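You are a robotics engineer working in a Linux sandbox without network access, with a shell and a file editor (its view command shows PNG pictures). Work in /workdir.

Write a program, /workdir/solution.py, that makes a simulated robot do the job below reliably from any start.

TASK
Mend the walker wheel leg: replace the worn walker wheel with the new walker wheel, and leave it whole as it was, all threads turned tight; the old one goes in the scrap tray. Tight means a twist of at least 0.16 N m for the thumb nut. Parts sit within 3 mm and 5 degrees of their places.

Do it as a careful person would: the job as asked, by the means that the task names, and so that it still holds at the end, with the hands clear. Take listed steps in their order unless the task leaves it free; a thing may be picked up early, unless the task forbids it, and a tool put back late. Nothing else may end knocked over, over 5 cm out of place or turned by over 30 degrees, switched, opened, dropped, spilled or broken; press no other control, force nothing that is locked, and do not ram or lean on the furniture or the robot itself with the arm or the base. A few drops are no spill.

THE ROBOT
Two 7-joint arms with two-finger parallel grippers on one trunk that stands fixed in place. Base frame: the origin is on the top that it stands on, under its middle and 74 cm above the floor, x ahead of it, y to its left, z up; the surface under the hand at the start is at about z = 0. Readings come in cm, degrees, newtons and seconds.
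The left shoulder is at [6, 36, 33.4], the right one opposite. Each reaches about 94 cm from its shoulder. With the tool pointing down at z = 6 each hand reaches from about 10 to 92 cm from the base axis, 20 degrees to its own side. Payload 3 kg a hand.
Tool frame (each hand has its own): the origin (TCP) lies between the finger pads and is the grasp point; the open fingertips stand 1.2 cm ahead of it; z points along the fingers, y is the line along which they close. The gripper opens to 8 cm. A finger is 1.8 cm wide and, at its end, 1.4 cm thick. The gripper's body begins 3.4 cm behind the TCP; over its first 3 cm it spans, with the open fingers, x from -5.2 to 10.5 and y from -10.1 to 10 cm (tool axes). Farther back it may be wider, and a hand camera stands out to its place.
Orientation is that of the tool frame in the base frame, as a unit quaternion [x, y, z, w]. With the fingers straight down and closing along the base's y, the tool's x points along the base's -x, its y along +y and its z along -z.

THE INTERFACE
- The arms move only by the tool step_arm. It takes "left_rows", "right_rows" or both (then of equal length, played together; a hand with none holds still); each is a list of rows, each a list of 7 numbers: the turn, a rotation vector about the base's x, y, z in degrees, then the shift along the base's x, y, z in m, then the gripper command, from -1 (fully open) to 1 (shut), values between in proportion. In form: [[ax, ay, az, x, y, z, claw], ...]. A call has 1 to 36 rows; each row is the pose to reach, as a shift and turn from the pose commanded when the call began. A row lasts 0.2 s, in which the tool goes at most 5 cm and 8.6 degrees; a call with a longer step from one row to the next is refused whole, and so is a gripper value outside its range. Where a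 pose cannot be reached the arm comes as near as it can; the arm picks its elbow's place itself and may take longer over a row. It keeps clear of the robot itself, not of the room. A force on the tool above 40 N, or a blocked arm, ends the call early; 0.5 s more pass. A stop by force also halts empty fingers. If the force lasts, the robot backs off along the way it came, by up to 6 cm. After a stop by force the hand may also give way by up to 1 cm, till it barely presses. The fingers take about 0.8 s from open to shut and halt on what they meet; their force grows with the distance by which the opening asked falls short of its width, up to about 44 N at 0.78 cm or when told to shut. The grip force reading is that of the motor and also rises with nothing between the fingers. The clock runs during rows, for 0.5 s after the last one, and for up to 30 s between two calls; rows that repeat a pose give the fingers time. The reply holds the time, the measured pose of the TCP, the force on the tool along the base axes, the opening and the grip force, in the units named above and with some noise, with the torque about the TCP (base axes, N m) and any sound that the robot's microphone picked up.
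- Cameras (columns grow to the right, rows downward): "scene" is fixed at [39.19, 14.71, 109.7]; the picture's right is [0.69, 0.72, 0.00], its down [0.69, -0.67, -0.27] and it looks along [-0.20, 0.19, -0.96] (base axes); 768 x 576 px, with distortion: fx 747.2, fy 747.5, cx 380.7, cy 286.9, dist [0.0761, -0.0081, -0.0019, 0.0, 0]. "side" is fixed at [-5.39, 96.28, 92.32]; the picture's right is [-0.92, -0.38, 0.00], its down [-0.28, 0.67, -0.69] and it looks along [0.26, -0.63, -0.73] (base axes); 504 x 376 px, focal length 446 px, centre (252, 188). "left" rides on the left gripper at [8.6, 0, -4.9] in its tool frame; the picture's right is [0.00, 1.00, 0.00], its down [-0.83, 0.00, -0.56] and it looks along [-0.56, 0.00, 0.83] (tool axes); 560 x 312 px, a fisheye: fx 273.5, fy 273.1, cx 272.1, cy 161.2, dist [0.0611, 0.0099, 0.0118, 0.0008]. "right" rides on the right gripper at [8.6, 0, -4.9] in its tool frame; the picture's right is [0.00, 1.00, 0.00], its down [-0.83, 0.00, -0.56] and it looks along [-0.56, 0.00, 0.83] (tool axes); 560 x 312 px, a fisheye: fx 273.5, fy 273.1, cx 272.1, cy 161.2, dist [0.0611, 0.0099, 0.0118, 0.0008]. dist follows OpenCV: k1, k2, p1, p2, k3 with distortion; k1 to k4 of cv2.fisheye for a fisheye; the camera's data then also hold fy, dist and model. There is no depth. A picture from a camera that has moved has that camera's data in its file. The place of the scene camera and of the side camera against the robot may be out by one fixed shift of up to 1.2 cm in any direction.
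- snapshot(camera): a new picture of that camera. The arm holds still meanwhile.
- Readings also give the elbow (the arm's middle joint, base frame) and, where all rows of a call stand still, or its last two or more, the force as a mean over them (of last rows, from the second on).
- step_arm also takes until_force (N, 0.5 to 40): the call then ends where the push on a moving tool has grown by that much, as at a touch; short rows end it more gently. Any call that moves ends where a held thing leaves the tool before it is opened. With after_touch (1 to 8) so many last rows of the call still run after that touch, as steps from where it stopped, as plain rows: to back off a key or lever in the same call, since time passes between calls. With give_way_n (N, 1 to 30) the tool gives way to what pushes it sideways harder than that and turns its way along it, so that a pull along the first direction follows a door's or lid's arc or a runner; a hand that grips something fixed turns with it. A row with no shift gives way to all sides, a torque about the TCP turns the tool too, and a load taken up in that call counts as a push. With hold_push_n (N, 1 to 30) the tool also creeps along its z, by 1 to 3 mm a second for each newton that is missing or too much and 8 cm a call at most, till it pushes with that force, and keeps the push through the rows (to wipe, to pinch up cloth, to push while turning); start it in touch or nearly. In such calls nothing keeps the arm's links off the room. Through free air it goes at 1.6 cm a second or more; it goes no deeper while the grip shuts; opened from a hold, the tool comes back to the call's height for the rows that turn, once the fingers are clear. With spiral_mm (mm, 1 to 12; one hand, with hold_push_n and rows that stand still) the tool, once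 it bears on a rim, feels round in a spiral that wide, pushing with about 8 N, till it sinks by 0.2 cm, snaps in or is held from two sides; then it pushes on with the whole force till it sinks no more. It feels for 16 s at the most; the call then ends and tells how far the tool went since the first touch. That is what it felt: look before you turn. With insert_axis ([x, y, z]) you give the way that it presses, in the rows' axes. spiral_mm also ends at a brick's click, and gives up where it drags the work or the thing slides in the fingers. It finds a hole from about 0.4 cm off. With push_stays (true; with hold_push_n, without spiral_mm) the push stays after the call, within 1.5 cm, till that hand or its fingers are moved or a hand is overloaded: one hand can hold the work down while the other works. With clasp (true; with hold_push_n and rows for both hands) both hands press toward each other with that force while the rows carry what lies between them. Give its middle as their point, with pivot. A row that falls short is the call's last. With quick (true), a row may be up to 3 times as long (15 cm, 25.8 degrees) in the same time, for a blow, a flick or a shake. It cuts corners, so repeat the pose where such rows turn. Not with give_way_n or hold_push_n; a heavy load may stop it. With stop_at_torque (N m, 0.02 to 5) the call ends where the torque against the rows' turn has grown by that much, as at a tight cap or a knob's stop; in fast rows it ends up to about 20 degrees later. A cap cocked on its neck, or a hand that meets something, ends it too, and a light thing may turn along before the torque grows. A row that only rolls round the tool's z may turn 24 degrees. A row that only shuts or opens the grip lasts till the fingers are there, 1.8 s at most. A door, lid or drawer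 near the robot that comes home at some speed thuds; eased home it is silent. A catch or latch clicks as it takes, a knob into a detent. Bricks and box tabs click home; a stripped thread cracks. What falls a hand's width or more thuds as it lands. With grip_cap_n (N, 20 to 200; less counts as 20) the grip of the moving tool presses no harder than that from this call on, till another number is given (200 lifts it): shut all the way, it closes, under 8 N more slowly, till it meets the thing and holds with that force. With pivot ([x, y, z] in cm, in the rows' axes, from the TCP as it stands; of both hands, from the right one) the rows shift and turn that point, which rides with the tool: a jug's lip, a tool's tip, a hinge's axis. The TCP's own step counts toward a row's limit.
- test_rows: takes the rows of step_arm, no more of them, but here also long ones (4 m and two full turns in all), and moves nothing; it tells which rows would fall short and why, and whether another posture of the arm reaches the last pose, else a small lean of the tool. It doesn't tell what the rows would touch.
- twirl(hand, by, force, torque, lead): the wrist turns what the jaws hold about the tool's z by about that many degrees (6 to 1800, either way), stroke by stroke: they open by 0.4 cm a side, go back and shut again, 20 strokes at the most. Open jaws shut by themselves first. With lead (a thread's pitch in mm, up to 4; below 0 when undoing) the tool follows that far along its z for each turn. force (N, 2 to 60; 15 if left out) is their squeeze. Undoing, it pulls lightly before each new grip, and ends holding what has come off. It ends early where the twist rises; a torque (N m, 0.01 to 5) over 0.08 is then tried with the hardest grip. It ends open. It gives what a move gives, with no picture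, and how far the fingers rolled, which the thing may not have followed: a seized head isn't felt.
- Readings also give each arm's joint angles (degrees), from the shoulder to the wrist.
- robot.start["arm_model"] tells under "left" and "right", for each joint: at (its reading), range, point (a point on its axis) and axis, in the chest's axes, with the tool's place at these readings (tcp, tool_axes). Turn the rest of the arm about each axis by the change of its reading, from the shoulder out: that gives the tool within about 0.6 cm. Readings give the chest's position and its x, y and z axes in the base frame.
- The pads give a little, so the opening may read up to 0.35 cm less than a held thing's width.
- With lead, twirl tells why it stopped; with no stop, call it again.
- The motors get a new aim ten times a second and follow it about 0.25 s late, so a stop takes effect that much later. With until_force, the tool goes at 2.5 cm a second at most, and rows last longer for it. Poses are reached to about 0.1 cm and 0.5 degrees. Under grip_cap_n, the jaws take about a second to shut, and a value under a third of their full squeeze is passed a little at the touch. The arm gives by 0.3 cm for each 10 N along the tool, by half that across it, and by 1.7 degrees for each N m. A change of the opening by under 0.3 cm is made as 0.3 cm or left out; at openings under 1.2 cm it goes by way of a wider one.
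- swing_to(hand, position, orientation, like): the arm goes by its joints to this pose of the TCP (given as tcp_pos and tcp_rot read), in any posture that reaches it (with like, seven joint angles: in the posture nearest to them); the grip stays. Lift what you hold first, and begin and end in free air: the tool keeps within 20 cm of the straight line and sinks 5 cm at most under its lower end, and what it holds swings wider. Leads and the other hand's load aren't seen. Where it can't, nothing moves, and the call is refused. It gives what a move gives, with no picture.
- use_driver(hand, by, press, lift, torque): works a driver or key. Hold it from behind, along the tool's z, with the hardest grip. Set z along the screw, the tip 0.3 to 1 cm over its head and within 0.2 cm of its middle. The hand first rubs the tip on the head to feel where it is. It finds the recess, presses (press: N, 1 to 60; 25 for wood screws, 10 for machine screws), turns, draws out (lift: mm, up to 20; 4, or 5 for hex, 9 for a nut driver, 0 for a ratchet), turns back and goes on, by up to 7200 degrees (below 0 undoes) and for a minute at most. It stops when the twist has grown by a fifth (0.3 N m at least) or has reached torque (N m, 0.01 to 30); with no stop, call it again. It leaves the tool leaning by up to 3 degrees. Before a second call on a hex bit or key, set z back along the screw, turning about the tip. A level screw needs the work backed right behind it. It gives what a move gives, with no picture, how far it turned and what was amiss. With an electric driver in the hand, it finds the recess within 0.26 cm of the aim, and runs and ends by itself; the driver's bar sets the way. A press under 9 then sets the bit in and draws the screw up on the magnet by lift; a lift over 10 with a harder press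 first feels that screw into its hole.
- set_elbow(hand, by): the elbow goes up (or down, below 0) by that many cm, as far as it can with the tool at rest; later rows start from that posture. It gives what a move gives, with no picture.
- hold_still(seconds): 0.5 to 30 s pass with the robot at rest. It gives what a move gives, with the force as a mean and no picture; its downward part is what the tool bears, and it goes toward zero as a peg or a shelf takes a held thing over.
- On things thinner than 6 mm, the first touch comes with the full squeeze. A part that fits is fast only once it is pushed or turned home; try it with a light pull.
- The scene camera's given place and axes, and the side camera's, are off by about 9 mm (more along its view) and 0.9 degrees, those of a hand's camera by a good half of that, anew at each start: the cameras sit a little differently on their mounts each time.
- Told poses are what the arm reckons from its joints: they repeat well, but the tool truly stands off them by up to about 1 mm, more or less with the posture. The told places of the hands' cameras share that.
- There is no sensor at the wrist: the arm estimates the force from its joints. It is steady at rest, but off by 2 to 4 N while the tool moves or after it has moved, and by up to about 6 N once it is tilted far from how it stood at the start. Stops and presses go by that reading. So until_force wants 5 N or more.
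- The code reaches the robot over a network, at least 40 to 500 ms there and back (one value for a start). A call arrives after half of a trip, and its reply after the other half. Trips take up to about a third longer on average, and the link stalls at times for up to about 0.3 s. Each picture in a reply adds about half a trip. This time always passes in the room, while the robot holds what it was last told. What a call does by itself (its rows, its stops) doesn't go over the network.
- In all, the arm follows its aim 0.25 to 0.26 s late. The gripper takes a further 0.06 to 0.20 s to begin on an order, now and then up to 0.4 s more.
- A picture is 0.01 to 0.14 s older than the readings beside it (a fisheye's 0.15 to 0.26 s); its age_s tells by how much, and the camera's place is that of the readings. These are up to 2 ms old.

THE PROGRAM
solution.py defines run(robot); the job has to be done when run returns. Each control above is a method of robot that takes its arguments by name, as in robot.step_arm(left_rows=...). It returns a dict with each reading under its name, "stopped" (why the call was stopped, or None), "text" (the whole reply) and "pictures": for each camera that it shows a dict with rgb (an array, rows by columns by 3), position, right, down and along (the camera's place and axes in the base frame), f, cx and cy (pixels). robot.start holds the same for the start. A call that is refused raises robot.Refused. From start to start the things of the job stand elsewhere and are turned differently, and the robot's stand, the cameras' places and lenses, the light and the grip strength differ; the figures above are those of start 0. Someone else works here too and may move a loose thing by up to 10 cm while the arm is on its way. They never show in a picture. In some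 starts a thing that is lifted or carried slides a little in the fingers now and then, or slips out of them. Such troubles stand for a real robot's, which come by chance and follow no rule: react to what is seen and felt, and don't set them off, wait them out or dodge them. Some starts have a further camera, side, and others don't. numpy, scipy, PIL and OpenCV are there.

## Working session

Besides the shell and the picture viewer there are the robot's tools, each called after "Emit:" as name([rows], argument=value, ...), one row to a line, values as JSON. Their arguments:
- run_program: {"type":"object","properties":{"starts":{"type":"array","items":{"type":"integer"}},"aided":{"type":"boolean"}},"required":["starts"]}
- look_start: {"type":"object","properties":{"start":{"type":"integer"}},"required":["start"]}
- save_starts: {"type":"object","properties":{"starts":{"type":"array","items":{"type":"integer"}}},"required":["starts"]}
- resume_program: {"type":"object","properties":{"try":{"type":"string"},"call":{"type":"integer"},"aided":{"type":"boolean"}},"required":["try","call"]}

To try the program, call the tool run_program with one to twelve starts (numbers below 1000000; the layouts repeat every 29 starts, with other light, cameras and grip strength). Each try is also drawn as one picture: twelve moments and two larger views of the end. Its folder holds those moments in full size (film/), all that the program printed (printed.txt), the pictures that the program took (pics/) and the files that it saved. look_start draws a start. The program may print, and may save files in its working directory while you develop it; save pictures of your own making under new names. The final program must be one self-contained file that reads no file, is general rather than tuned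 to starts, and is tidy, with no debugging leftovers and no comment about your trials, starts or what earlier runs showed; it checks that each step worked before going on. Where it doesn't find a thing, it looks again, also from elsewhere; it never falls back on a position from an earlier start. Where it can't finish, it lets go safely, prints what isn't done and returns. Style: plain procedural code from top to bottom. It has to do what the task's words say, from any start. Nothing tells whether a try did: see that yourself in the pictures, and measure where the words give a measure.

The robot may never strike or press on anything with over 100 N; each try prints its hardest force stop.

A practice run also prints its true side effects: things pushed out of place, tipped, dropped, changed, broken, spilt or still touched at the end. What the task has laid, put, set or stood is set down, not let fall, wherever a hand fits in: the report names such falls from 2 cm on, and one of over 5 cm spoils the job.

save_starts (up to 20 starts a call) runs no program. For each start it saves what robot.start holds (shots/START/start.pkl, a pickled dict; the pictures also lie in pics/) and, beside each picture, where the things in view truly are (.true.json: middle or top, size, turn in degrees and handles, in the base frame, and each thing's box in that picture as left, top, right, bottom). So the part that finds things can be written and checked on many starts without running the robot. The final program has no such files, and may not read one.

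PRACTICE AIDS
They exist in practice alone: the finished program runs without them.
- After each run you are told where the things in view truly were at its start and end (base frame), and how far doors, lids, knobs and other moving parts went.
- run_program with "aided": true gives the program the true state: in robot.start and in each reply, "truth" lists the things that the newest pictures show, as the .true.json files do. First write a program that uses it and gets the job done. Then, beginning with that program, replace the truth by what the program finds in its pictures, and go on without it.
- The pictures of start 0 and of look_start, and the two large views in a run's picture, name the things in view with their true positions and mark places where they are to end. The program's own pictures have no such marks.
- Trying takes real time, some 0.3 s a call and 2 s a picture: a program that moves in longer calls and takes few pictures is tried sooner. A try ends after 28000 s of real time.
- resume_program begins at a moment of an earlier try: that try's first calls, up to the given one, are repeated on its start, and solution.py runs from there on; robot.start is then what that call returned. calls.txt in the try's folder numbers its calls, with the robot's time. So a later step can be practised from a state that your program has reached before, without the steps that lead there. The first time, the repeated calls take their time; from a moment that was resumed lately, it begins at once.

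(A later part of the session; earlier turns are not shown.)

```bash
cd /workdir && ls && wc -l p*.py && cat p6_job.py
```

```text
C13.pkl
__pycache__
bak
bak2
bak3
bak4
bak5
bak6
bak7
build.sh
c1.npy
devlib.py
devload.py
devvis.py
drops
dshow.py
ed.py
lg.sh
m.png
odd.sh
off.py
p0_const.py
p1_core.py
p2_eyes.py
p3_shapes.py
p4_parts.py
p5_plan.py
p6_job.py
pdev.py
pics
probe_base.py
probe_chaos.py
probe_drop.py
probe_flip.py
probe_look.py
probe_tilt.py
probe_tq.py
release.py
runs
shots
solution.py
start0
t1.py
t10.py
t11.py
t12.py
t13.py
t2.py
t20.py
t21.py
t22.py
t23.py
t24.py
t25.py
t26.py
t27.py
t3.py
t4.py
t5.py
t6.py
t7.py
t8.py
t9.py
tool_list.py
tool_mont.py
v
   34 p0_const.py
  174 p1_core.py
  172 p2_eyes.py
   94 p3_shapes.py
  103 p4_parts.py
  207 p5_plan.py
  834 p6_job.py
   12 pdev.py
   33 probe_base.py
   25 probe_chaos.py
   57 probe_drop.py
   15 probe_flip.py
    8 probe_look.py
   17 probe_tilt.py
   21 probe_tq.py
 1806 total

# ---------------------------------------------------------------- small moves

def moved(hand, **changes):
    pose = S.pose[hand].copy()
    for name, value in changes.items():
        pose[{"xy": slice(0, 2), "z": 2, "yaw": 3, "tilt": 4}[name]] = value
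    return pose


def glide(hand, goal, pace=2.0):
    if play(hand, line(S.pose[hand], goal, pace) + [goal]) not in (None, "out of reach"):
        raise Trouble(f"the {hand} hand was stopped on its way")


def rise(hand, z, pace=2.0):
    glide(hand, moved(hand, z=max(z, S.pose[hand][2])), pace)


def feel(hand, z, force=5, pace=0.15):
    """Go straight to the height z, or as far as a touch allows; tells whether there was one."""
    for _ in range(5):
        before = tcp(hand)[2]
        if not play(hand, line(S.pose[hand], moved(hand, z=z), pace), until_force=force):
            return False
        if abs(tcp(hand)[2] - before) < 0.12:
            break
    return True


def settle(hand, goal, within=0.04):
    """Go to a pose nearby and work off what the readings say is missing."""
    for _ in range(4):
        S.pose[hand][:3] += 0.8 * (tcp(hand) - S.pose[hand][:3])
        glide(hand, goal, 1.5)
        if np.linalg.norm((tcp(hand) - goal[:3]) * [1, 1, 0.5]) < within:
            break


def let_go(hand, width):
    if S.held:
        S.place[S.held], S.held = tcp(hand) * [1, 1, 0], None
    play(hand, [S.pose[hand]] * 2, width)


def grip(hand, name, radius):
    """Shut the jaws on a round thing; they open again unless it is between them."""
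    opening = S.width[hand]
    stopped = play(hand, [S.pose[hand]] * 2, 0)
    width = reading(hand, "gripper_width")
    log("grip", name, width, tcp(hand))
    if stopped or abs(width - 2 * radius) > 0.35:
        let_go(hand, opening)
        return False
    S.held, S.held_width = name, width
    return True


# ---------------------------------------------------------------- finding the things

def views(hand, target, distance, headings=None, tilts=(34, 20)):
    """Poses from which the hand camera sees the target from that far or a little farther, past a held wheel too."""
    tilts, sides = ([S.pose[hand][4]], (-18, 18)) if S.held in WHEELS else (tilts, [0])
    for sight in distance + np.array([0, 6, 12]):
        options = [[np.r_[target - turn(yaw, tilt).apply(CAMERA + sight * SIGHT + [0, side, 0]), yaw, tilt]]
                   for yaw in (yaws(hand, target, 30) if headings is None else headings) for tilt in tilts for side in sides]
        options = ranked(hand, options, width=8, least=4)
        if options:
            break
    return options


def search(hand, name, distance, spot, also=()):
    """Look for a thing where it was last, and then all round; spot(pic, middle) gives its place or None."""
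    last = np.r_[S.place[name][:2], 0]
    others = [other for other in S.blocks if other not in ("bench", "robot")]
    around = np.vstack([circle(last, 15, 5), circle(last, 32, 8)])
    for middle in [last, last, *also, *around[gaps(np.c_[around, np.zeros(len(around))], others).min(1) > 0]]:
        options = [poses for poses in views(hand, middle, distance) if abs(poses[0] - S.pose[hand]).max() > 8]
        try:
            travel(hand, options, width=None if S.held else 8)
        except Trouble:
            continue
        place = spot(look(hand), middle)
        log("search", name, middle, place)
        if place is not None:
            S.place[name] = place
            return note(name)
    raise Trouble(f"the {name} was not found")


def note(name):
    """Mark a loose thing's place as taken."""
    place = S.place[name]
    if name == "tray":
        across, wall = (-TRAY_HALF, TRAY_HALF), (TRAY_HALF - 0.5, TRAY_HALF)
        S.blocks[name] = [block(place, across, across, (-9, TRAY_FLOOR))]
        S.blocks[name] += [block(place + [0, 0, side], across, wall, (-9, TRAY_TOP)) for side in (0, 90, 180, 270)]
    elif name in WHEELS:
        S.blocks[name] = [post(place, TYRE, place[2] + RIM_TOP + 0.4), post(place, 1.5, place[2] + HUB_TOP)]
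    else:
        S.blocks[name] = [post(place, PARTS[name].radius, place[2] + PARTS[name].face)]


def tray_in(pics, middle, half=16):
    fit, place = spot_tray(pics, middle, half)
    log("tray", fit, place)
    return place if fit > 0.35 else None


def find_tray(hand):
    def spot(pic, middle):
        if S.held:
            hidden = np.ones(pic["rgb"].shape[:2], np.float32)
            tyre = np.vstack([circle(tcp(hand) - [0, 0, z], TYRE + 0.5) for z in (1, HUB_GRIP)])
            pic["open"] = cv2.fillConvexPoly(hidden, cv2.convexHull(np.int32(project(pic, tyre))), 0)
        return tray_in([pic], middle)

    search(hand, "tray", 30, spot)


def wheel_in(pic, name, middle, half, levels=(0,), least=0.45):
    """The place of the named wheel's underside in the picture, or None."""
    other = S.place.get(WHEELS[name == WORN])
    score, at = spot_rim(pic, middle, half, RIM_TOP + np.array(levels), 0.2, other)
    log("wheel", name, score, at)
    return at - [0, 0, RIM_TOP] if score > least else None


def look_from(hand, pose):
    """A picture from a pose that lies above everything on the table."""
    pose = np.array(pose, float)
    if play(hand, arc(hand, S.pose[hand], pose) + [pose]) not in (None, "out of reach"):
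        raise Trouble(f"the {hand} arm was stopped on its way")
    return look(hand)


def survey(hand):
    """Find the jig and the leaflet, learn how the camera sits, then find the tray and the new wheel."""
    pics, levels = [], WHEEL_SEAT + RIM_TOP + np.array([-1.5, 0, 1.5])
    score, axle = 0, None
    rise(hand, 32)
    for pose in SURVEY:
        pics.append(look_from(hand, pose))
        score, axle = max((score, axle), spot_rim(pics[-1], np.array([35, 5]), 45, levels, 0.25), key=lambda f: f[0])
        if len(pics) > 1 and score > 0.45:
            break
    else:
        raise Trouble("the worn wheel was not found")
    for yaw in (0, 25, -25):
        pics.append(look_from(hand, [axle[0] + 2, axle[1] - 6, 35, yaw, 8]))
        jig_fit, jig = spot_jig(pics, axle)
        leaflet_fit, leaflet = spot_leaflet(pics, jig)
        log("survey", score, axle, jig_fit, jig, leaflet_fit, leaflet)
        if jig_fit > 0.1 and leaflet_fit > 0.4:
            break
    else:
        raise Trouble("the jig and its leaflet were not found")
    note_jig(jig)
    note_leaflet(leaflet)
    S.place[WORN] = np.r_[axle[:2], WHEEL_SEAT]
    note(WORN)
    if not (calibrate(hand) or calibrate(hand)):
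        raise Trouble("the axle could not be measured")
    S.axle, S.overview = S.place[WORN][:2], pics
    note_jig(np.r_[S.axle, jig[2]])
    wheels = [wheel_in(pic, NEW, S.axle, 45) for pic in pics]
    for name, place in (("tray", tray_in(pics, S.axle, 36)), (NEW, next((at for at in wheels if at is not None), None))):
        S.place[name] = S.axle if place is None else place
        if place is None and name == NEW:
            search(hand, NEW, 40, lambda pic, middle: wheel_in(pic, NEW, middle, 35))
        elif place is None:
            find_tray(hand)
        note(name)
    return True


def calibrate(hand):
    """Look at a wheel from five sides, to learn how the camera sits and where exactly the wheel is."""
    def stands(name, yaw, back, height):
        x, y, z = S.place[name] + [0, 0, RIM_TOP]
        poses = [[*[x, y] - b * heading(yaw), z + h, yaw, tilt]
                 for b, h in ((back, height), (0, 11)) for tilt in (0, 17, 34)]
        return [option for pose in poses for option in ranked(hand, [[pose]], width=8, least=4)]

    spans = {name: [yaw for yaw in yaws(hand, S.place[name])[4:-4] if stands(name, yaw, 0, 11)]
             for name in WHEELS if name in S.place}
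    name, span = max(spans.items(), key=lambda item: len(item[1]))
    if len(span) < 3:
        return False
    if abs(span[-1] - S.pose[hand][3]) < abs(span[0] - S.pose[hand][3]):
        span.reverse()
    pics = []
    for i, (back, height) in zip(np.linspace(0, len(span) - 1, 5), ((0, 11), (5, 9.5), (0, 8.5), (-3, 12), (0, 11))):
        with suppress(Trouble):
            travel(hand, stands(name, span[round(i)], back, height), width=8)
            pics.append(look(hand))
    centre = fit_mount(hand, pics, S.place[name] + [0, 0, RIM_TOP])
    if centre is None:
        return False
    S.place[name] = centre - [0, 0, RIM_TOP]
    S.calibrated.add(hand)
    note(name)
    return True


# ---------------------------------------------------------------- the small parts

def tips_down(tilt):
    """How far the fingertips' lowest corners lie below the TCP."""
    return heading(abs(tilt)) @ [TIP, 0.8]


def table_grips(hand, place, name):
    """The ways to take a part that stands at place, each as (pose to look from, pose above, pose of the grip)."""
    for lead in (4, 0):
        options = [[[*place[:2] + lead * heading(yaw), 7.5, yaw, 0], [*place[:2], 3.5, yaw, 0], [*place[:2], TIP, yaw, 0]]
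                   for yaw in yaws(hand, place, 15)]
        options = ranked(hand, options, [name], 2 * PARTS[name].radius + 1.6)
        if options:
            break
    return options


def free_spots(hand, radius):
    """Bare places on the table: the open ones, near the axle and easy for the hand, first."""
    ticks = np.arange(-34, 35, 2)
    spots = lattice(S.axle[0] + ticks, S.axle[1] + ticks, [0])
    patch = np.vstack([circle([0, 0, 0], (radius + 2.5) * part, 16) for part in (0.25, 0.6, 1)])
    bare = np.max([sample(pic, cv2.blur(colour(pic, "wood"), (3, 3)), project(pic, spots[:, None] + patch))
                   for pic in S.overview], 0).min(1)
    space = gaps(np.c_[spots, np.full(len(spots), radius)]).min(1)
    reach = np.linalg.norm(spots - S.arm[hand]["point"][0] * [1, 1, 0], axis=1)
    costs = np.linalg.norm(spots[:, :2] - S.axle, axis=1) - 2.5 * np.minimum(space, 6) + (reach - 50) ** 2 / 40
    return [spots[i] for i in np.argsort(costs) if bare[i] > 0.5 and space[i] > 1.5 and 30 < reach[i] < 75]


def touch_down(hand, lowest, highest):
    """Lower the hand, at last very slowly, to a touch or to the lowest height; tells whether it came below the highest."""
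    if not feel(hand, highest + 0.05, pace=0.3):
        feel(hand, lowest, pace=0.07)
    return tcp(hand)[2] < highest


def park(hand, name, tilts=((0, 0),)):
    """Set the held part down on a free place of the table.

    tilts lists, the best first, pairs of a tilt to set it down with and a tilt that its next grip needs room for.
    """
    part = PARTS[name]
    width, spots, taken = 2 * part.radius + 1.6, free_spots(hand, part.radius), []
    leeway = [[*1.5 * heading(angle), 0, 0, 0] for angle in (0, 90, 180, 270)]
    trials = [(7, spot) for spot in spots[:60]] + list(product((5.5, 0), spots[::2]))
    for (tilt, next_tilt), (least, spot) in product(tilts, trials):
        if any(np.linalg.norm(spot - other) < 7 for other in taken):
            continue
        stages = [(7.5, tilt), (tips_down(tilt), tilt), (tips_down(next_tilt), next_tilt)]
        options = [[[*spot[:2], z, yaw, lean] for z, lean in stages] for yaw in yaws(hand, spot, 15)]
        with suppress(Trouble):
            travel(hand, [[*poses, *poses[-1] + leeway] for poses in ranked(hand, options, (), width, least)[:4]])
            if touch_down(hand, tips_down(tilt) + 0.1, (2.4 if tilt else TIP + part.tips + 0.5) + 0.5 * len(taken)):
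                let_go(hand, width)
                log("parked", name, tcp(hand), S.pose[hand][3:], least, next_tilt)
                note(name)
                return rise(hand, 7.5)
            log("park: early touch", tcp(hand))
            taken.append(spot)
            rise(hand, 7.5)
    raise Trouble("there is no free place on the table")


def mask(pic, name, dismissed):
    """Hide the round things that might be taken for the named part."""
    pic["open"] = np.ones(pic["rgb"].shape[:2], np.float32)
    known = [(S.place[other] + [0, 0, HUB_TOP], 1.6) for other in WHEELS if other in S.blocks]
    known += [(S.place[other] + [0, 0, waist(part)], part.radius + 0.2)
              for other, part in PARTS.items() if other != name and other in S.blocks]
    known += [(np.r_[S.axle, z], 1.5) for z in (11, 12.5, 14)] + [(place, 1) for place in dismissed]
    for place, radius in known:
        cv2.fillConvexPoly(pic["open"], np.int32(project(pic, circle(place, radius, 16))), 0)


def find_part(hand, name):
    """Look for a part, and then at it from three sides. Returns its middle and its axis."""
    part, dismissed, poses = PARTS[name], [], []
    S.blocks.pop(name, None)

    def spot(pic, middle):
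        for _ in range(2):
            mask(pic, name, dismissed)
            score, guess = spot_part(pic, part, middle, 7 if middle[2] else 15, lying=name != "washer")
            log("part", name, score, guess)
            if score < 0.35:
                break
            pics = [pic]
            for side in (-100, 0, 100):
                with suppress(Trouble):
                    travel(hand, views(hand, guess, 15, easy_yaw(hand, guess) + side + np.array([-25, 0, 25]), (0, 15)))
                    pics.append(look(hand))
            score, *pose = fit_pose(pics, part, guess)
            log("pose", name, score, *pose, len(pics)); keep(name, pics, guess)
            if score > 0.45 and len(pics) > 1:
                poses.append(pose)
                return pose[0] - [0, 0, waist(part)]
            dismissed.append(guess)
        return None

    search(hand, name, 22, spot, [np.r_[S.axle, WHEEL_SEAT + RIM_TOP]])
    middle, axis = poses[0]
    return middle, axis if part.sided or axis[2] > 0 else -axis


def turnings(axis, yaw, tilt):
    """For a grip at this yaw and tilt, the best first: a lean that the part can be left at, and a tilt that does it."""
    lean = np.degrees(np.arctan2(axis[:2] @ heading(yaw), axis[2]))
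    found = []
    for goal, miss in product((-180, -90, 0, 90, 180), (0, -6, 6, -12, 12, -20, 20, -28, 28)):
        if TABLE_TILTS[0] <= tilt + goal + miss - lean <= TABLE_TILTS[-1] and (abs(miss) < 15 or not goal):
            found.append((abs(goal) + abs(miss), goal, tilt + goal + miss - lean))
    return [entry[1:] for entry in sorted(found)] or [(180, tilt)]
< truncated lines 404-521 >
...ace(S.pose[hand][3], yaw, count + 1)[1:]])


def stroke(hand, way):
    """Take the nut anew and turn it by one stroke: way is 1 to undo it, -1 to do it up."""
    part, middle = PARTS["thumb nut"], easy_yaw(hand, S.axle)
    if S.held:
        let_go(hand, 2 * part.radius + 1)
    roll(hand, middle - way * STROKE / 2)
    settle(hand, moved(hand, xy=S.axle, z=S.nut + part.tips + TIP), 0.08)
    if not grip(hand, "thumb nut", part.radius):
        raise Trouble("the thumb nut is not between the fingers")
    glide(hand, moved(hand, z=S.pose[hand][2] + way * PITCH))
    roll(hand, middle + way * STROKE / 2)
    S.nut = min(S.nut + way * PITCH * STROKE / 360, THREAD_TOP)


def nut_lifts(hand):
    before = tcp(hand)[2]
    play(hand, line(S.pose[hand], moved(hand, z=before + 0.5), 0.1), until_force=11)
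    log("pull", tcp(hand)[2] - before)
    return tcp(hand)[2] > before + 0.35


def unscrew(hand):
    for _ in range(14):
        stroke(hand, 1)
        if S.nut > THREAD_TOP - PITCH and nut_lifts(hand):
            S.nut = THREAD_TOP
            return
    raise Trouble("the thumb nut does not come off")


def start_thread(hand):
    for _ in range(4):
        stroke(hand, -1)
        stroke(hand, -1)
        if not nut_lifts(hand):
            return
        S.nut = THREAD_TOP
        feel(hand, THREAD_TOP + PARTS["thumb nut"].tips + TIP - 0.2, 6)
    raise Trouble("the thumb nut does not take its thread")


def screw_tight(hand):
    """Run the nut down its thread, and twist it until it has twice withstood the whole torque."""
    part = PARTS["thumb nut"]
    if S.nut > THREAD_TOP - PITCH:
        start_thread(hand)
    while S.nut > part.seat + 1.3 * PITCH:
        stroke(hand, -1)
    let_go(hand, 2 * part.radius + 1)
    roll(hand, easy_yaw(hand, S.axle))
    tight = 0
    for _ in range(8):
        settle(hand, moved(hand, xy=S.axle, z=part.seat + part.tips + TIP + 0.1), 0.08)
        S.reply = S.robot.twirl(hand=hand, by=540, force=20, torque=TORQUE, lead=10 * PITCH)
        adopt(hand)
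        S.width[hand] = float(reading(hand, "gripper_width"))
        log("twirl", S.reply["text"].split("\n")[-3:], S.reply["stopped"], S.reply.get("fingers rolled"))
        tight = tight + 1 if "rose to the torque" in (S.reply["stopped"] or "") else 0
        if tight == 2:
            return
    raise Trouble("the thumb nut does not come tight")


def take_off(hand, name):
    """Take a small part off the axle and lay it on the table."""
    if by_axle(name) and grip_on_axle(hand, name):
        if name == "thumb nut":
            unscrew(hand)
        rise(hand, AXLE_TOP + TIP + 1.2, 0.5)
        park(hand, name)
        S.ready.add(name)
        return True
    if name not in S.place:
        raise Trouble(f"the {name} is not between the fingers")
    try:
        return secure(hand, name)
    except Trouble:
        stand_down(hand)     # it may come to light under the worn wheel
        return True


def gather(hand):
    return all(name in S.blocks or secure(hand, name) for name in PARTS)


def thread_on(hand, name, grasp):
    """Lower the held part over the axle; tells whether it went down to its seat."""
    part = PARTS[name]
    top = AXLE_TOP + grasp.below
    travel(hand, [[over_axle(hand, top + 3)]])
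    glide(hand, moved(hand, z=top + 1.2))
    offset, yaw = held_offset(hand, part, grasp), S.pose[hand][3]
    if np.linalg.norm(offset) > 0.3:
        S.doubts += 1
        if S.doubts % 3:
            return False
        offset = np.zeros(2)
    settle(hand, over_axle(hand, top + 0.15, grasp.ahead * heading(yaw) + 0.6 * offset[1] * heading(yaw + 90)))
    start = S.pose[hand]
    play(hand, [start + [*0.08 * np.sin(np.pi * t) * heading(900 * t), -0.4 * t, 0, 0] for t in np.linspace(0, 1, 21)[1:]])
    log("helix", (tcp(hand) - start[:3]) * 10, reading(hand, "contact_force"))
    seat = THREAD_TOP if name == "thumb nut" else part.seat
    feel(hand, seat + grasp.below - 0.3, 6, 0.25)
    height = tcp(hand)[2] - grasp.below
    log("down", name, height)
    if height < (AXLE_TOP - 0.25 if name == "axle cap" else seat + 0.3):
        return True
    rise(hand, top + 1.2, 0.5)
    return False


def press_home(hand):
    """Push the held cap down on the axle, and see that it sits there."""
    part = PARTS["axle cap"]
    play(hand, line(S.pose[hand], moved(hand, z=part.seat + part.tips + TIP - 1.2), 0.1), until_force=30)
    glide(hand, moved(hand, z=tcp(hand)[2]))
    let_go(hand, 2 * part.radius + 1.2)
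    rise(hand, 18)
    v, agree = fit_part(look(hand), part, np.r_[S.axle, part.seat], [0.05, 0.05, 0.3, 0, 0], (6, 4, 3, 2))
    log("cap", v, agree)
    return agree > 0.4 and v[2] < part.seat + 0.25


def put_on(hand, name):
    """Take a small part from the table and put it back on the axle."""
    if not (by_axle(name) and grip_on_axle(hand, name)):
        grasp = pick_part(hand, name) if name in S.ready or make_ready(hand, name) else None
        if grasp is None:
            return False
        if not thread_on(hand, name, grasp):
            park(hand, name)
            return False
    S.doubts = 0
    if name == "axle cap":
        return press_home(hand)
    if name == "thumb nut":
        screw_tight(hand)
    let_go(hand, 2 * PARTS[name].radius + 1.2)
    rise(hand, 18)
    return True


# ---------------------------------------------------------------- the wheels

def sidestep(place):
    """The shift with which a wheel is lifted from place, so that its tyre cannot catch on the foot of an arm."""
    away = min((place[:2] - S.arm[hand]["point"][0][:2] for hand in HANDS), key=np.linalg.norm)
    return unit(away) * np.clip(2 * (17.5 - np.linalg.norm(away)), 0, 3)


def wheel_stands(hand, place, lift, skip, aheads=(0,)):
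    """The ways to hold a wheel whose underside is at place, each as (high pose, pose above, pose of the grip).

    Close to the robot's own body, the high pose has to lie some way ahead.
    """
    found = []
    for tilt in [S.pose[hand][4]] if S.held else WHEEL_TILTS:
        grips = [np.array([*place[:2], place[2] + HUB_GRIP, yaw, tilt]) for yaw in yaws(hand, place)]
        options = [pose + [[ahead, 0, lift, 0, 0], [*sidestep(place), 3, 0, 0], [0] * 5]
                   for pose in grips for ahead in aheads]
        found += ranked(hand, options, skip)[:20]
    return found


def is_threaded(name):
    return by_axle(name) and S.place[name][2] > WHEEL_SEAT - 1


def wheel_grips(hand, name):
    """The ways to take the wheel where it is, and the things that they may touch."""
    skip, aheads = ([name, "axle"], [0]) if is_threaded(name) else ([name], [0, 8])
    return wheel_stands(hand, S.place[name], 9, skip, aheads), skip


def hands_for(name):
    """The hands that have room to take this wheel, the better one first."""
    worth = {}
    for hand in HANDS:
        options, skip = wheel_grips(hand, name)
        if options:
            apart, margin = room(hand, options[0], skip)
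            worth[hand] = min(*apart, 2.5) + min(margin, 15) / 10 + 0.4 * (hand in S.calibrated) + 0.1 * (hand == S.hand)
    return sorted(worth, key=worth.get, reverse=True)


def pick_wheel(name):
    """Take a wheel by its hub and lift it clear; tells whether that worked."""
    for hand in hands_for(name):
        use(hand)
        if hand in S.calibrated or calibrate(hand) or calibrate(hand):
            with suppress(Trouble):
                high, above, low = travel(hand, wheel_grips(hand, name)[0], 5)
                break
    else:
        raise Trouble(f"the {name} lies out of reach")
    if is_threaded(name):
        above = high
    glide(hand, above)
    pic = look(hand)
    at = wheel_in(pic, name, S.place[name], 3, [S.place[name][2]], 0.25)
    v = None if at is None else fit_wheel(pic, at + [0, 0, RIM_TOP], [1, 1, 1, 5, 5])
    log("fit", name, v, hand, high, low)
    del S.blocks[name]
    if v is not None:
        S.place[name] = v[:3] - [0, 0, RIM_TOP]
        note(name)
        aim = np.r_[v[:2], low[2:]]
        if np.linalg.norm(S.place[name] + [0, 0, HUB_GRIP] - low[:3]) < 0.7 and not objection(hand, [aim]):
            settle(hand, moved(hand, xy=v[:2], z=min(above[2] - 0.5, low[2] + 6)), 0.06)
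            feel(hand, low[2], 8, 0.4)
            if tcp(hand)[2] < low[2] + 0.4 and grip(hand, name, 1.5):
                del S.blocks[name]
            glide(hand, moved(hand, xy=v[:2] + sidestep(low), z=above[2]), 1)
    glide(hand, high)
    return S.held == name


def find_wheel(hand, name):
    """Look for a wheel, unless its place is known."""
    if name not in S.blocks:
        search(hand, name, 32, lambda pic, middle: wheel_in(pic, name, middle, 22, [0, 1.8, WHEEL_SEAT]))


def held_wheel(hand):
    """The held wheel's underside from the TCP, and its lean."""
    pic = look(hand)
    guess = tcp(hand) + [0, 0, RIM_TOP - HUB_GRIP]
    score, at = spot_rim(pic, guess, 1.5, guess[2] + np.arange(-1.5, 1, 0.4), 0.1)
    v = fit_wheel(pic, at if score > 0.3 else guess, [1, 1, 1, 10, 10])
    log("held wheel", score, None if v is None else v - [*guess, 0, 0])
    return (None, None) if v is None else (posed(np.array([0, 0, -RIM_TOP]), v) - tcp(hand), v[3:])


def lay_wheel(hand, place, skip, rim=0.0):
    """Lower the held wheel to place and let go of it there, unless it meets something on the way."""
    high, _, low = travel(hand, wheel_stands(hand, place, 8.5, skip))
    offset, _ = held_wheel(hand)
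    offset = np.array([0, 0, -HUB_GRIP]) if offset is None else offset
    glide(hand, moved(hand, xy=place[:2] - offset[:2], z=place[2] + max(rim, 1.5) + 1 - offset[2]))
    feel(hand, place[2] - offset[2] - 0.6, 6, 0.25)
    down = tcp(hand)[2] + offset[2] < place[2] + 1.6
    log("laid", tcp(hand) + offset, place)
    if down:
        name = S.held
        let_go(hand, 5)
        S.place[name] = np.array(place, float)
        note(name)
    rise(hand, high[2])
    return down


def in_tray(hand):
    """Whether the worn wheel lies between the tray's walls."""
    pic = look(hand)
    at = wheel_in(pic, WORN, S.place[WORN], 8, [TRAY_FLOOR])
    _, tray = spot_tray([pic], S.place["tray"], 8)
    log("in tray", at, tray)
    return at is not None and abs(placed([at - tray], [0, 0, -tray[2]])[0, :2]).max() < TRAY_HALF - TYRE


def lay_aside(hand):
    """Set the held wheel down on a free place of the table."""
    for spot in free_spots(hand, TYRE)[:40:4]:
        with suppress(Trouble):
            if lay_wheel(hand, spot, []):
                return
    raise Trouble("there is no free place on the table")


def scrap_worn_wheel(hand):
    find_tray(hand)
    if not S.held:
        find_wheel(hand, WORN)
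        if not pick_wheel(WORN):
            return np.linalg.norm(S.place[WORN][:2] - S.place["tray"][:2]) < TYRE and in_tray(S.hand)
    return lay_wheel(S.hand, np.r_[S.place["tray"][:2], TRAY_FLOOR], ["tray"], TRAY_TOP) and in_tray(S.hand)


def slide_on(hand):
    """Lower the held wheel over the axle; tells whether it went down to its seat."""
    seat = np.r_[S.axle, WHEEL_SEAT]
    high, _, low = travel(hand, wheel_stands(hand, seat, 9.3, ["axle"]))
    for _ in range(3):
        offset, lean = held_wheel(hand)
        if offset is None:
            return False
        nod = lean @ heading(S.pose[hand][3] + 90)
        if abs(nod) < 1.2:
            break
        if not WHEEL_TILTS[0] - 5 < S.pose[hand][4] - nod < WHEEL_TILTS[1] + 5:
            return False
        glide(hand, moved(hand, tilt=S.pose[hand][4] - nod))
    top = AXLE_TOP - offset[2]
    settle(hand, moved(hand, xy=S.axle - offset[:2], z=top + 0.3), 0.05)
    start = tcp(hand)
    if feel(hand, top - 1.5):
        log("caught", tcp(hand) - start)
        play(hand, [S.pose[hand]] * 3, hold_push_n=6, spiral_mm=4, insert_axis=[0, 0, -1])
        adopt(hand)
        log("spiral", tcp(hand) - start, S.reply["text"][-200:])
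    if tcp(hand)[2] < top - 0.6:
        feel(hand, WHEEL_SEAT - offset[2] - 0.5, 9, 0.4)
    log("seat", tcp(hand) + offset)
    if tcp(hand)[2] + offset[2] < WHEEL_SEAT + 1:
        let_go(hand, 5)
    rise(hand, high[2], 1)
    return not S.held


def is_mounted(hand):
    seat = np.r_[S.axle, WHEEL_SEAT]
    v = fit_wheel(look(hand), seat + [0, 0, RIM_TOP], [1, 1, 1, 5, 5])
    log("mounted", v)
    if v is None or np.linalg.norm(v[:3] - seat - [0, 0, RIM_TOP]) > 0.5:
        return False
    S.place[NEW] = seat
    note(NEW)
    return True


def mount_new_wheel(hand):
    find_wheel(hand, NEW)
    if is_threaded(NEW) and is_mounted(hand):
        return True
    if not pick_wheel(NEW):
        return False
    if slide_on(S.hand):
        return is_mounted(S.hand)
    lay_aside(S.hand)
    return False


# ---------------------------------------------------------------- the job

def stand_down(hand, z=19):
    """Set down whatever is held, and lift the hand clear."""
    with suppress(Trouble, Slipped):
        beside, over = np.linalg.norm(tcp(hand)[:2] - S.axle) > 2, tcp(hand)[2] - AXLE_TOP
        if S.held in WHEELS and (beside or over > HUB_GRIP):
            lay_aside(hand)
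        elif S.held in PARTS and (beside or over > TIP + 0.3):
            park(hand, S.held, [(round(S.pose[hand][4]), 0)])
    with suppress(Trouble, Slipped):
        if S.held:
            feel(hand, TIP, pace=0.3)
    if not S.width[hand]:
        let_go(hand, reading(hand, "gripper_width") + 1.6)
    with suppress(Trouble):
        rise(hand, z)


def back_off():
    """Draw both hands straight back from whatever stands at the wall."""
    for hand in HANDS:
        play(hand, line(S.pose[hand], np.r_[min(S.pose[hand][0], 46), S.pose[hand][1:]]))


def carry_out(step, *arguments):
    """Try a step, each time from a safe state, until it tells that it has worked."""
    troubles = 0
    for _ in range(20):
        try:
            use(S.hand if S.held else "right")
            if step(S.hand, *arguments):
                return
        except Slipped:
            stand_down(S.hand)
        except (Trouble, S.robot.Refused) as trouble:
            log("TROUBLE", trouble)
            troubles += 1
            if troubles == 3:
                raise
            stand_down(S.hand)
    raise Trouble("many tries have failed")


def run(robot):
    begin(robot)
    note_robot()
    steps = [("find the things", survey)]
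    steps += [(f"take the {name} off", take_off, name) for name in PARTS]
    steps += [("put the worn wheel in the tray", scrap_worn_wheel), ("gather the small parts", gather),
              ("put the new wheel on", mount_new_wheel)]
    steps += [(f"put the {name} on", put_on, name) for name in reversed(PARTS)]
    try:
        back_off()
        while steps:
            carry_out(*steps[0][1:])
            steps.pop(0)
    except (Trouble, robot.Refused) as trouble:
        print(f"Stopped: {trouble}. Not done:", ", ".join(step[0] for step in steps))
    stand_down(S.hand, 19 if steps else 28)
    if not steps:
        print("Done.")
```

```bash
cd /workdir && sed -n 305,440p p6_job.py; cat p0_const.py
```

```text
            dismissed.append(guess)
        return None

    search(hand, name, 22, spot, [np.r_[S.axle, WHEEL_SEAT + RIM_TOP]])
    middle, axis = poses[0]
    return middle, axis if part.sided or axis[2] > 0 else -axis


def turnings(axis, yaw, tilt):
    """For a grip at this yaw and tilt, the best first: a lean that the part can be left at, and a tilt that does it."""
    lean = np.degrees(np.arctan2(axis[:2] @ heading(yaw), axis[2]))
    found = []
    for goal, miss in product((-180, -90, 0, 90, 180), (0, -6, 6, -12, 12, -20, 20, -28, 28)):
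        if TABLE_TILTS[0] <= tilt + goal + miss - lean <= TABLE_TILTS[-1] and (abs(miss) < 15 or not goal):
            found.append((abs(goal) + abs(miss), goal, tilt + goal + miss - lean))
    return [entry[1:] for entry in sorted(found)] or [(180, tilt)]


def fetch(hand, name, middle, axis):
    """Take a part however it lies, and set it down in the open, turned as far toward upright as the hand can."""
    part = PARTS[name]
    width, toward = 2 * part.radius + 1.2, np.degrees(np.arctan2(axis[1], axis[0]))
    floor = max(middle[2] - abs(axis[2]) * (part.face - part.foot) / 2 - np.hypot(*axis[:2]) * part.radius, 0)
    headings = [*yaws(hand, middle, 15), *wrap(toward + np.array([0, 180]), easy_yaw(hand, middle))]
    choices = []
    del S.blocks[name]
    for yaw, tilt, aside, short in product(headings, TABLE_TILTS, (0, -0.4, 0.4), (0, 0.7, 1.4)):
        askew = abs(axis[:2] @ heading(yaw + 90))
        if askew < 0.3:
            z = max(middle[2] + 0.4, floor + tips_down(tilt) + min(part.tips, 0.15)) + short
            poses = np.array([[*middle[:2] + aside * heading(yaw), z + up, yaw, tilt] for up in (5, 0)])
            if hand_gaps(poses[1:], (), width).min() > LEAST_GAP:
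                worth = merit(hand, poses, width=width)
                cost = abs(turnings(axis, yaw, tilt)[0][0]) / 20 + 6 * short + 4 * abs(aside) + 8 * askew + abs(tilt) / 40
                choices += [(cost - worth / 2 + S.chance.uniform(0, 1), poses, short)] if worth else []
    choices.sort(key=lambda choice: choice[0])
    taken = travel(hand, [poses for _, poses, _ in choices], width=width)
    low = taken[1] - [0, 0, next(short for _, poses, short in choices if poses is taken), 0, 0]
    settle(hand, low + [0, 0, 2.5, 0, 0], 0.08)
    if not feel(hand, low[2] + 0.5, pace=0.2):
        feel(hand, low[2], pace=0.07)
    log("fetch", name, low, taken[1][2] - low[2], tcp(hand))
    held = grip(hand, name, part.radius)
    rise(hand, taken[0][2], 1)
    if held:
        tilts = []
        for goal, group in groupby(turnings(axis, *low[3:]), key=lambda way: way[0]):
            nexts = (TABLE_TILTS[-(goal > 0)], TABLE_TILTS[-2 if goal > 0 else 1], 0) if goal else [0]
            tilts += [pair[::-1] for pair in product(nexts, [tilt for _, tilt in group][::2])]
        park(hand, name, tilts)


def secure(hand, name):
    """Find a part that has fallen, and see that it lies on the table, out of the wheels' way."""
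    middle, axis = find_part(hand, name)
    if S.place[name][2] > 0.25 and abs(axis[2]) > 0.5 or middle[2] > 1.75 or np.linalg.norm(middle[:2] - S.axle) < 10:
        fetch(hand, name, middle, axis)
    return name in S.blocks


def make_ready(hand, name):
    """Find a part; tells whether it stands ready on the table, and brings it a step nearer to that if not."""
    middle, axis = find_part(hand, name)
    if axis[2] > 0.97 and S.place[name][2] < 0.25 and table_grips(hand, middle, name):
        return True
    fetch(hand, name, middle, axis)
    return False


def pick_part(hand, name):
    """Take a part that stands on the table. Returns how it sits in the fingers, or None."""
    part = PARTS[name]
    S.ready.discard(name)
    try:
        _, above, low = travel(hand, table_grips(hand, S.place[name], name), width=2 * part.radius + 1.6)
    except Trouble:
        return fetch(hand, name, *find_part(hand, name))
    del S.blocks[name]
    pic = look(hand)
    score, at = spot_part(pic, part, S.place[name] * [1, 1, 0], 2)
    log("part", name, score, at)
    if score < 0.55:
        return None
    v, agree = fit_part(pic, part, at * [1, 1, 0], [1, 1, 0, 0, 0])
    shift, S.place[name] = np.linalg.norm(v[:2] - low[:2]), v[:3]
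    log("fit", name, v, agree, shift, low)
    if shift > 1:
        return None
    glide(hand, np.r_[v[:2], above[2:]])
    height, grasp = TIP + part.tips, None
    settle(hand, np.r_[v[:2], height + 0.6, low[3:]])
    if touch_down(hand, height, height + 0.4):
        glide(hand, moved(hand, xy=v[:2], z=height if part.tips > 0 else tcp(hand)[2] - 0.03))
        seen, agree = fit_part(look(hand), part, v[:3], [0.015, 0.015, 0.2, 0, 0], (5, 3, 2))
        grasp = SimpleNamespace(ahead=(v[:2] - tcp(hand)[:2]) @ heading(low[3]), below=tcp(hand)[2],
                                seen_below=tcp(hand)[2] - (seen[2] if agree > 0.3 else v[2]))
        log("ref", name, tcp(hand)[2], seen[:3] - v[:3], agree, np.array(list(vars(grasp).values())))
        grip(hand, name, part.radius)
    rise(hand, low[2] + 6)
    return grasp if S.held else None


def held_offset(hand, part, grasp):
    """How far, ahead and to the left, the held part looks to be off the place in the fingers that it was taken at."""
    yaw = S.pose[hand][3]
    expected = tcp(hand) + [*grasp.ahead * heading(yaw), -grasp.seen_below]
    v, agree = fit_part(look(hand), part, expected, [0.2, 0.2, 0, 0, 0], (8, 5, 3, 2))
    log("held", placed([v[:3] - expected], [0, 0, -S.pose[hand][3]])[0] * 10, agree)
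    return placed([v[:3] - expected], [0, 0, -yaw])[0, :2] if agree > 0.2 else np.full(2, np.inf)


def over_axle(hand, z, offset=0):
    return np.r_[S.axle - offset, z, easy_yaw(hand, S.axle), 0]


def by_axle(name):
    return name not in S.place or np.linalg.norm(S.place[name][:2] - S.axle) < 2


def grip_on_axle(hand, name):
    """Take hold of a part that sits on the axle; tells whether it is there."""
    part = PARTS[name]
    travel(hand, [[over_axle(hand, 19)]], 2 * part.radius + 1.6)
    settle(hand, over_axle(hand, 16.6), 0.06)
    feel(hand, (S.nut if name == "thumb nut" else part.seat) + part.tips + TIP, 8, 0.5)
    if grip(hand, name, part.radius):
        return True
    rise(hand, 19)
    return False


def roll(hand, yaw):
    count = int(abs(yaw - S.pose[hand][3]) / 23) + 1
    return play(hand, [moved(hand, yaw=y) for y in np.linspace(S.pose[hand][3], yaw, count + 1)[1:]])



# The wheel: radii, and heights over its underside.
TYRE, RIM_OUT, RIM_IN, RIM_TOP, HUB_TOP = 6.25, 5.16, 4.6, 2.25, 3.4
HUB_GRIP, WHEEL_TILTS = 3.75, (34, 42)   # the hand leans so that the axle passes its palm
# The jig: heights over the table, and the clamps' distances from the axle.
WHEEL_SEAT, AXLE_TOP, CLAMP_TOP, CLAMPS = 6.4, 14.2, 6.5, (10.1, 24.2)
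TRAY_HALF, TRAY_TOP, TRAY_FLOOR = 8.5, 3.5, 0.4
LEAFLET = (21, 9.65, -5.5, 26.5)     # half length, half depth, its ridge's offset and height
# The small parts from the top of the axle down. foot and face are the heights of the edges of the
# round side, seat that of the underside on the axle, tips that of the fingertips in a grip.
# holes lists the circles on the upper (1) and the lower (-1) end as (radius, height, end), and
# grooves the heights of those round the side.
PARTS = {
    "axle cap": SimpleNamespace(colour="blue", radius=0.88, foot=0, face=1.45, seat=13.2, tips=0.2, sided=True,
                                holes=[(0.42, 0, -1)], grooves=[0.95]),
    "thumb nut": SimpleNamespace(colour="brass", radius=1.5, foot=0.35, face=1.38, seat=11.5, tips=0.15, sided=True,
                                 holes=[(0.45, 1.38, 1), (0.45, 0, -1), (0.72, 0, -1)], grooves=[]),
    "washer": SimpleNamespace(colour="steel", radius=1.35, foot=0, face=0.25, seat=11.2, tips=-0.1, sided=False,
                              holes=[(0.45, 0.25, 1), (0.45, 0, -1)], grooves=[]),
    "spacer": SimpleNamespace(colour="black", radius=0.96, foot=0, face=1.4, seat=9.8, tips=0.3, sided=False,
                              holes=[(0.52, 1.4, 1), (0.52, 0, -1)], grooves=[]),
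}
TABLE_TILTS = (-32, -16, 0, 16, 32, 47)   # as far as the hand can lean with its fingertips on the table
PITCH, THREAD_TOP = 0.125, 12.28     # the nut leaves its thread with its underside at THREAD_TOP
STROKE, TORQUE = 270, 0.28
WHEELS = WORN, NEW = "worn wheel", "new wheel"
# The hand as balls (x, y, z, radius) in the tool's axes: body, camera and wrist.
HAND_BALLS = ([(x, y, z, r) for y in (-7.6, -4, 0, 4, 7.6) for x, z, r in ((0, -5.9, 2.5), (0, -9, 2.8))]
              + [(x, y, z, r) for y in (-1.5, 1.5) for x, z, r in ((-3.3, -5.5, 2.1), (-3.3, -8, 2.1), (8.3, -5.6, 2.2))]
              + [(x, y, -4.7, 1.1) for x in (-1, 1) for y in (-9, 9)] + [(5, 0, -9, 2.5)]
              + [(0, 0, -15, 5.5), (0, 0, -21, 6), (0, 0, -26, 5.5)])
LEAST_GAP, LEAST_MARGIN = 0.4, -6
CAMERA, SIGHT = np.array([8.6, 0, -4.9]), np.array([-0.56, 0, 0.83])
SURVEY = ([42, -6, 40, 0, 12], [26, -4, 38, 0, 34], [28, 20, 38, 30, 17], [36, -20, 38, 0, 17])
```

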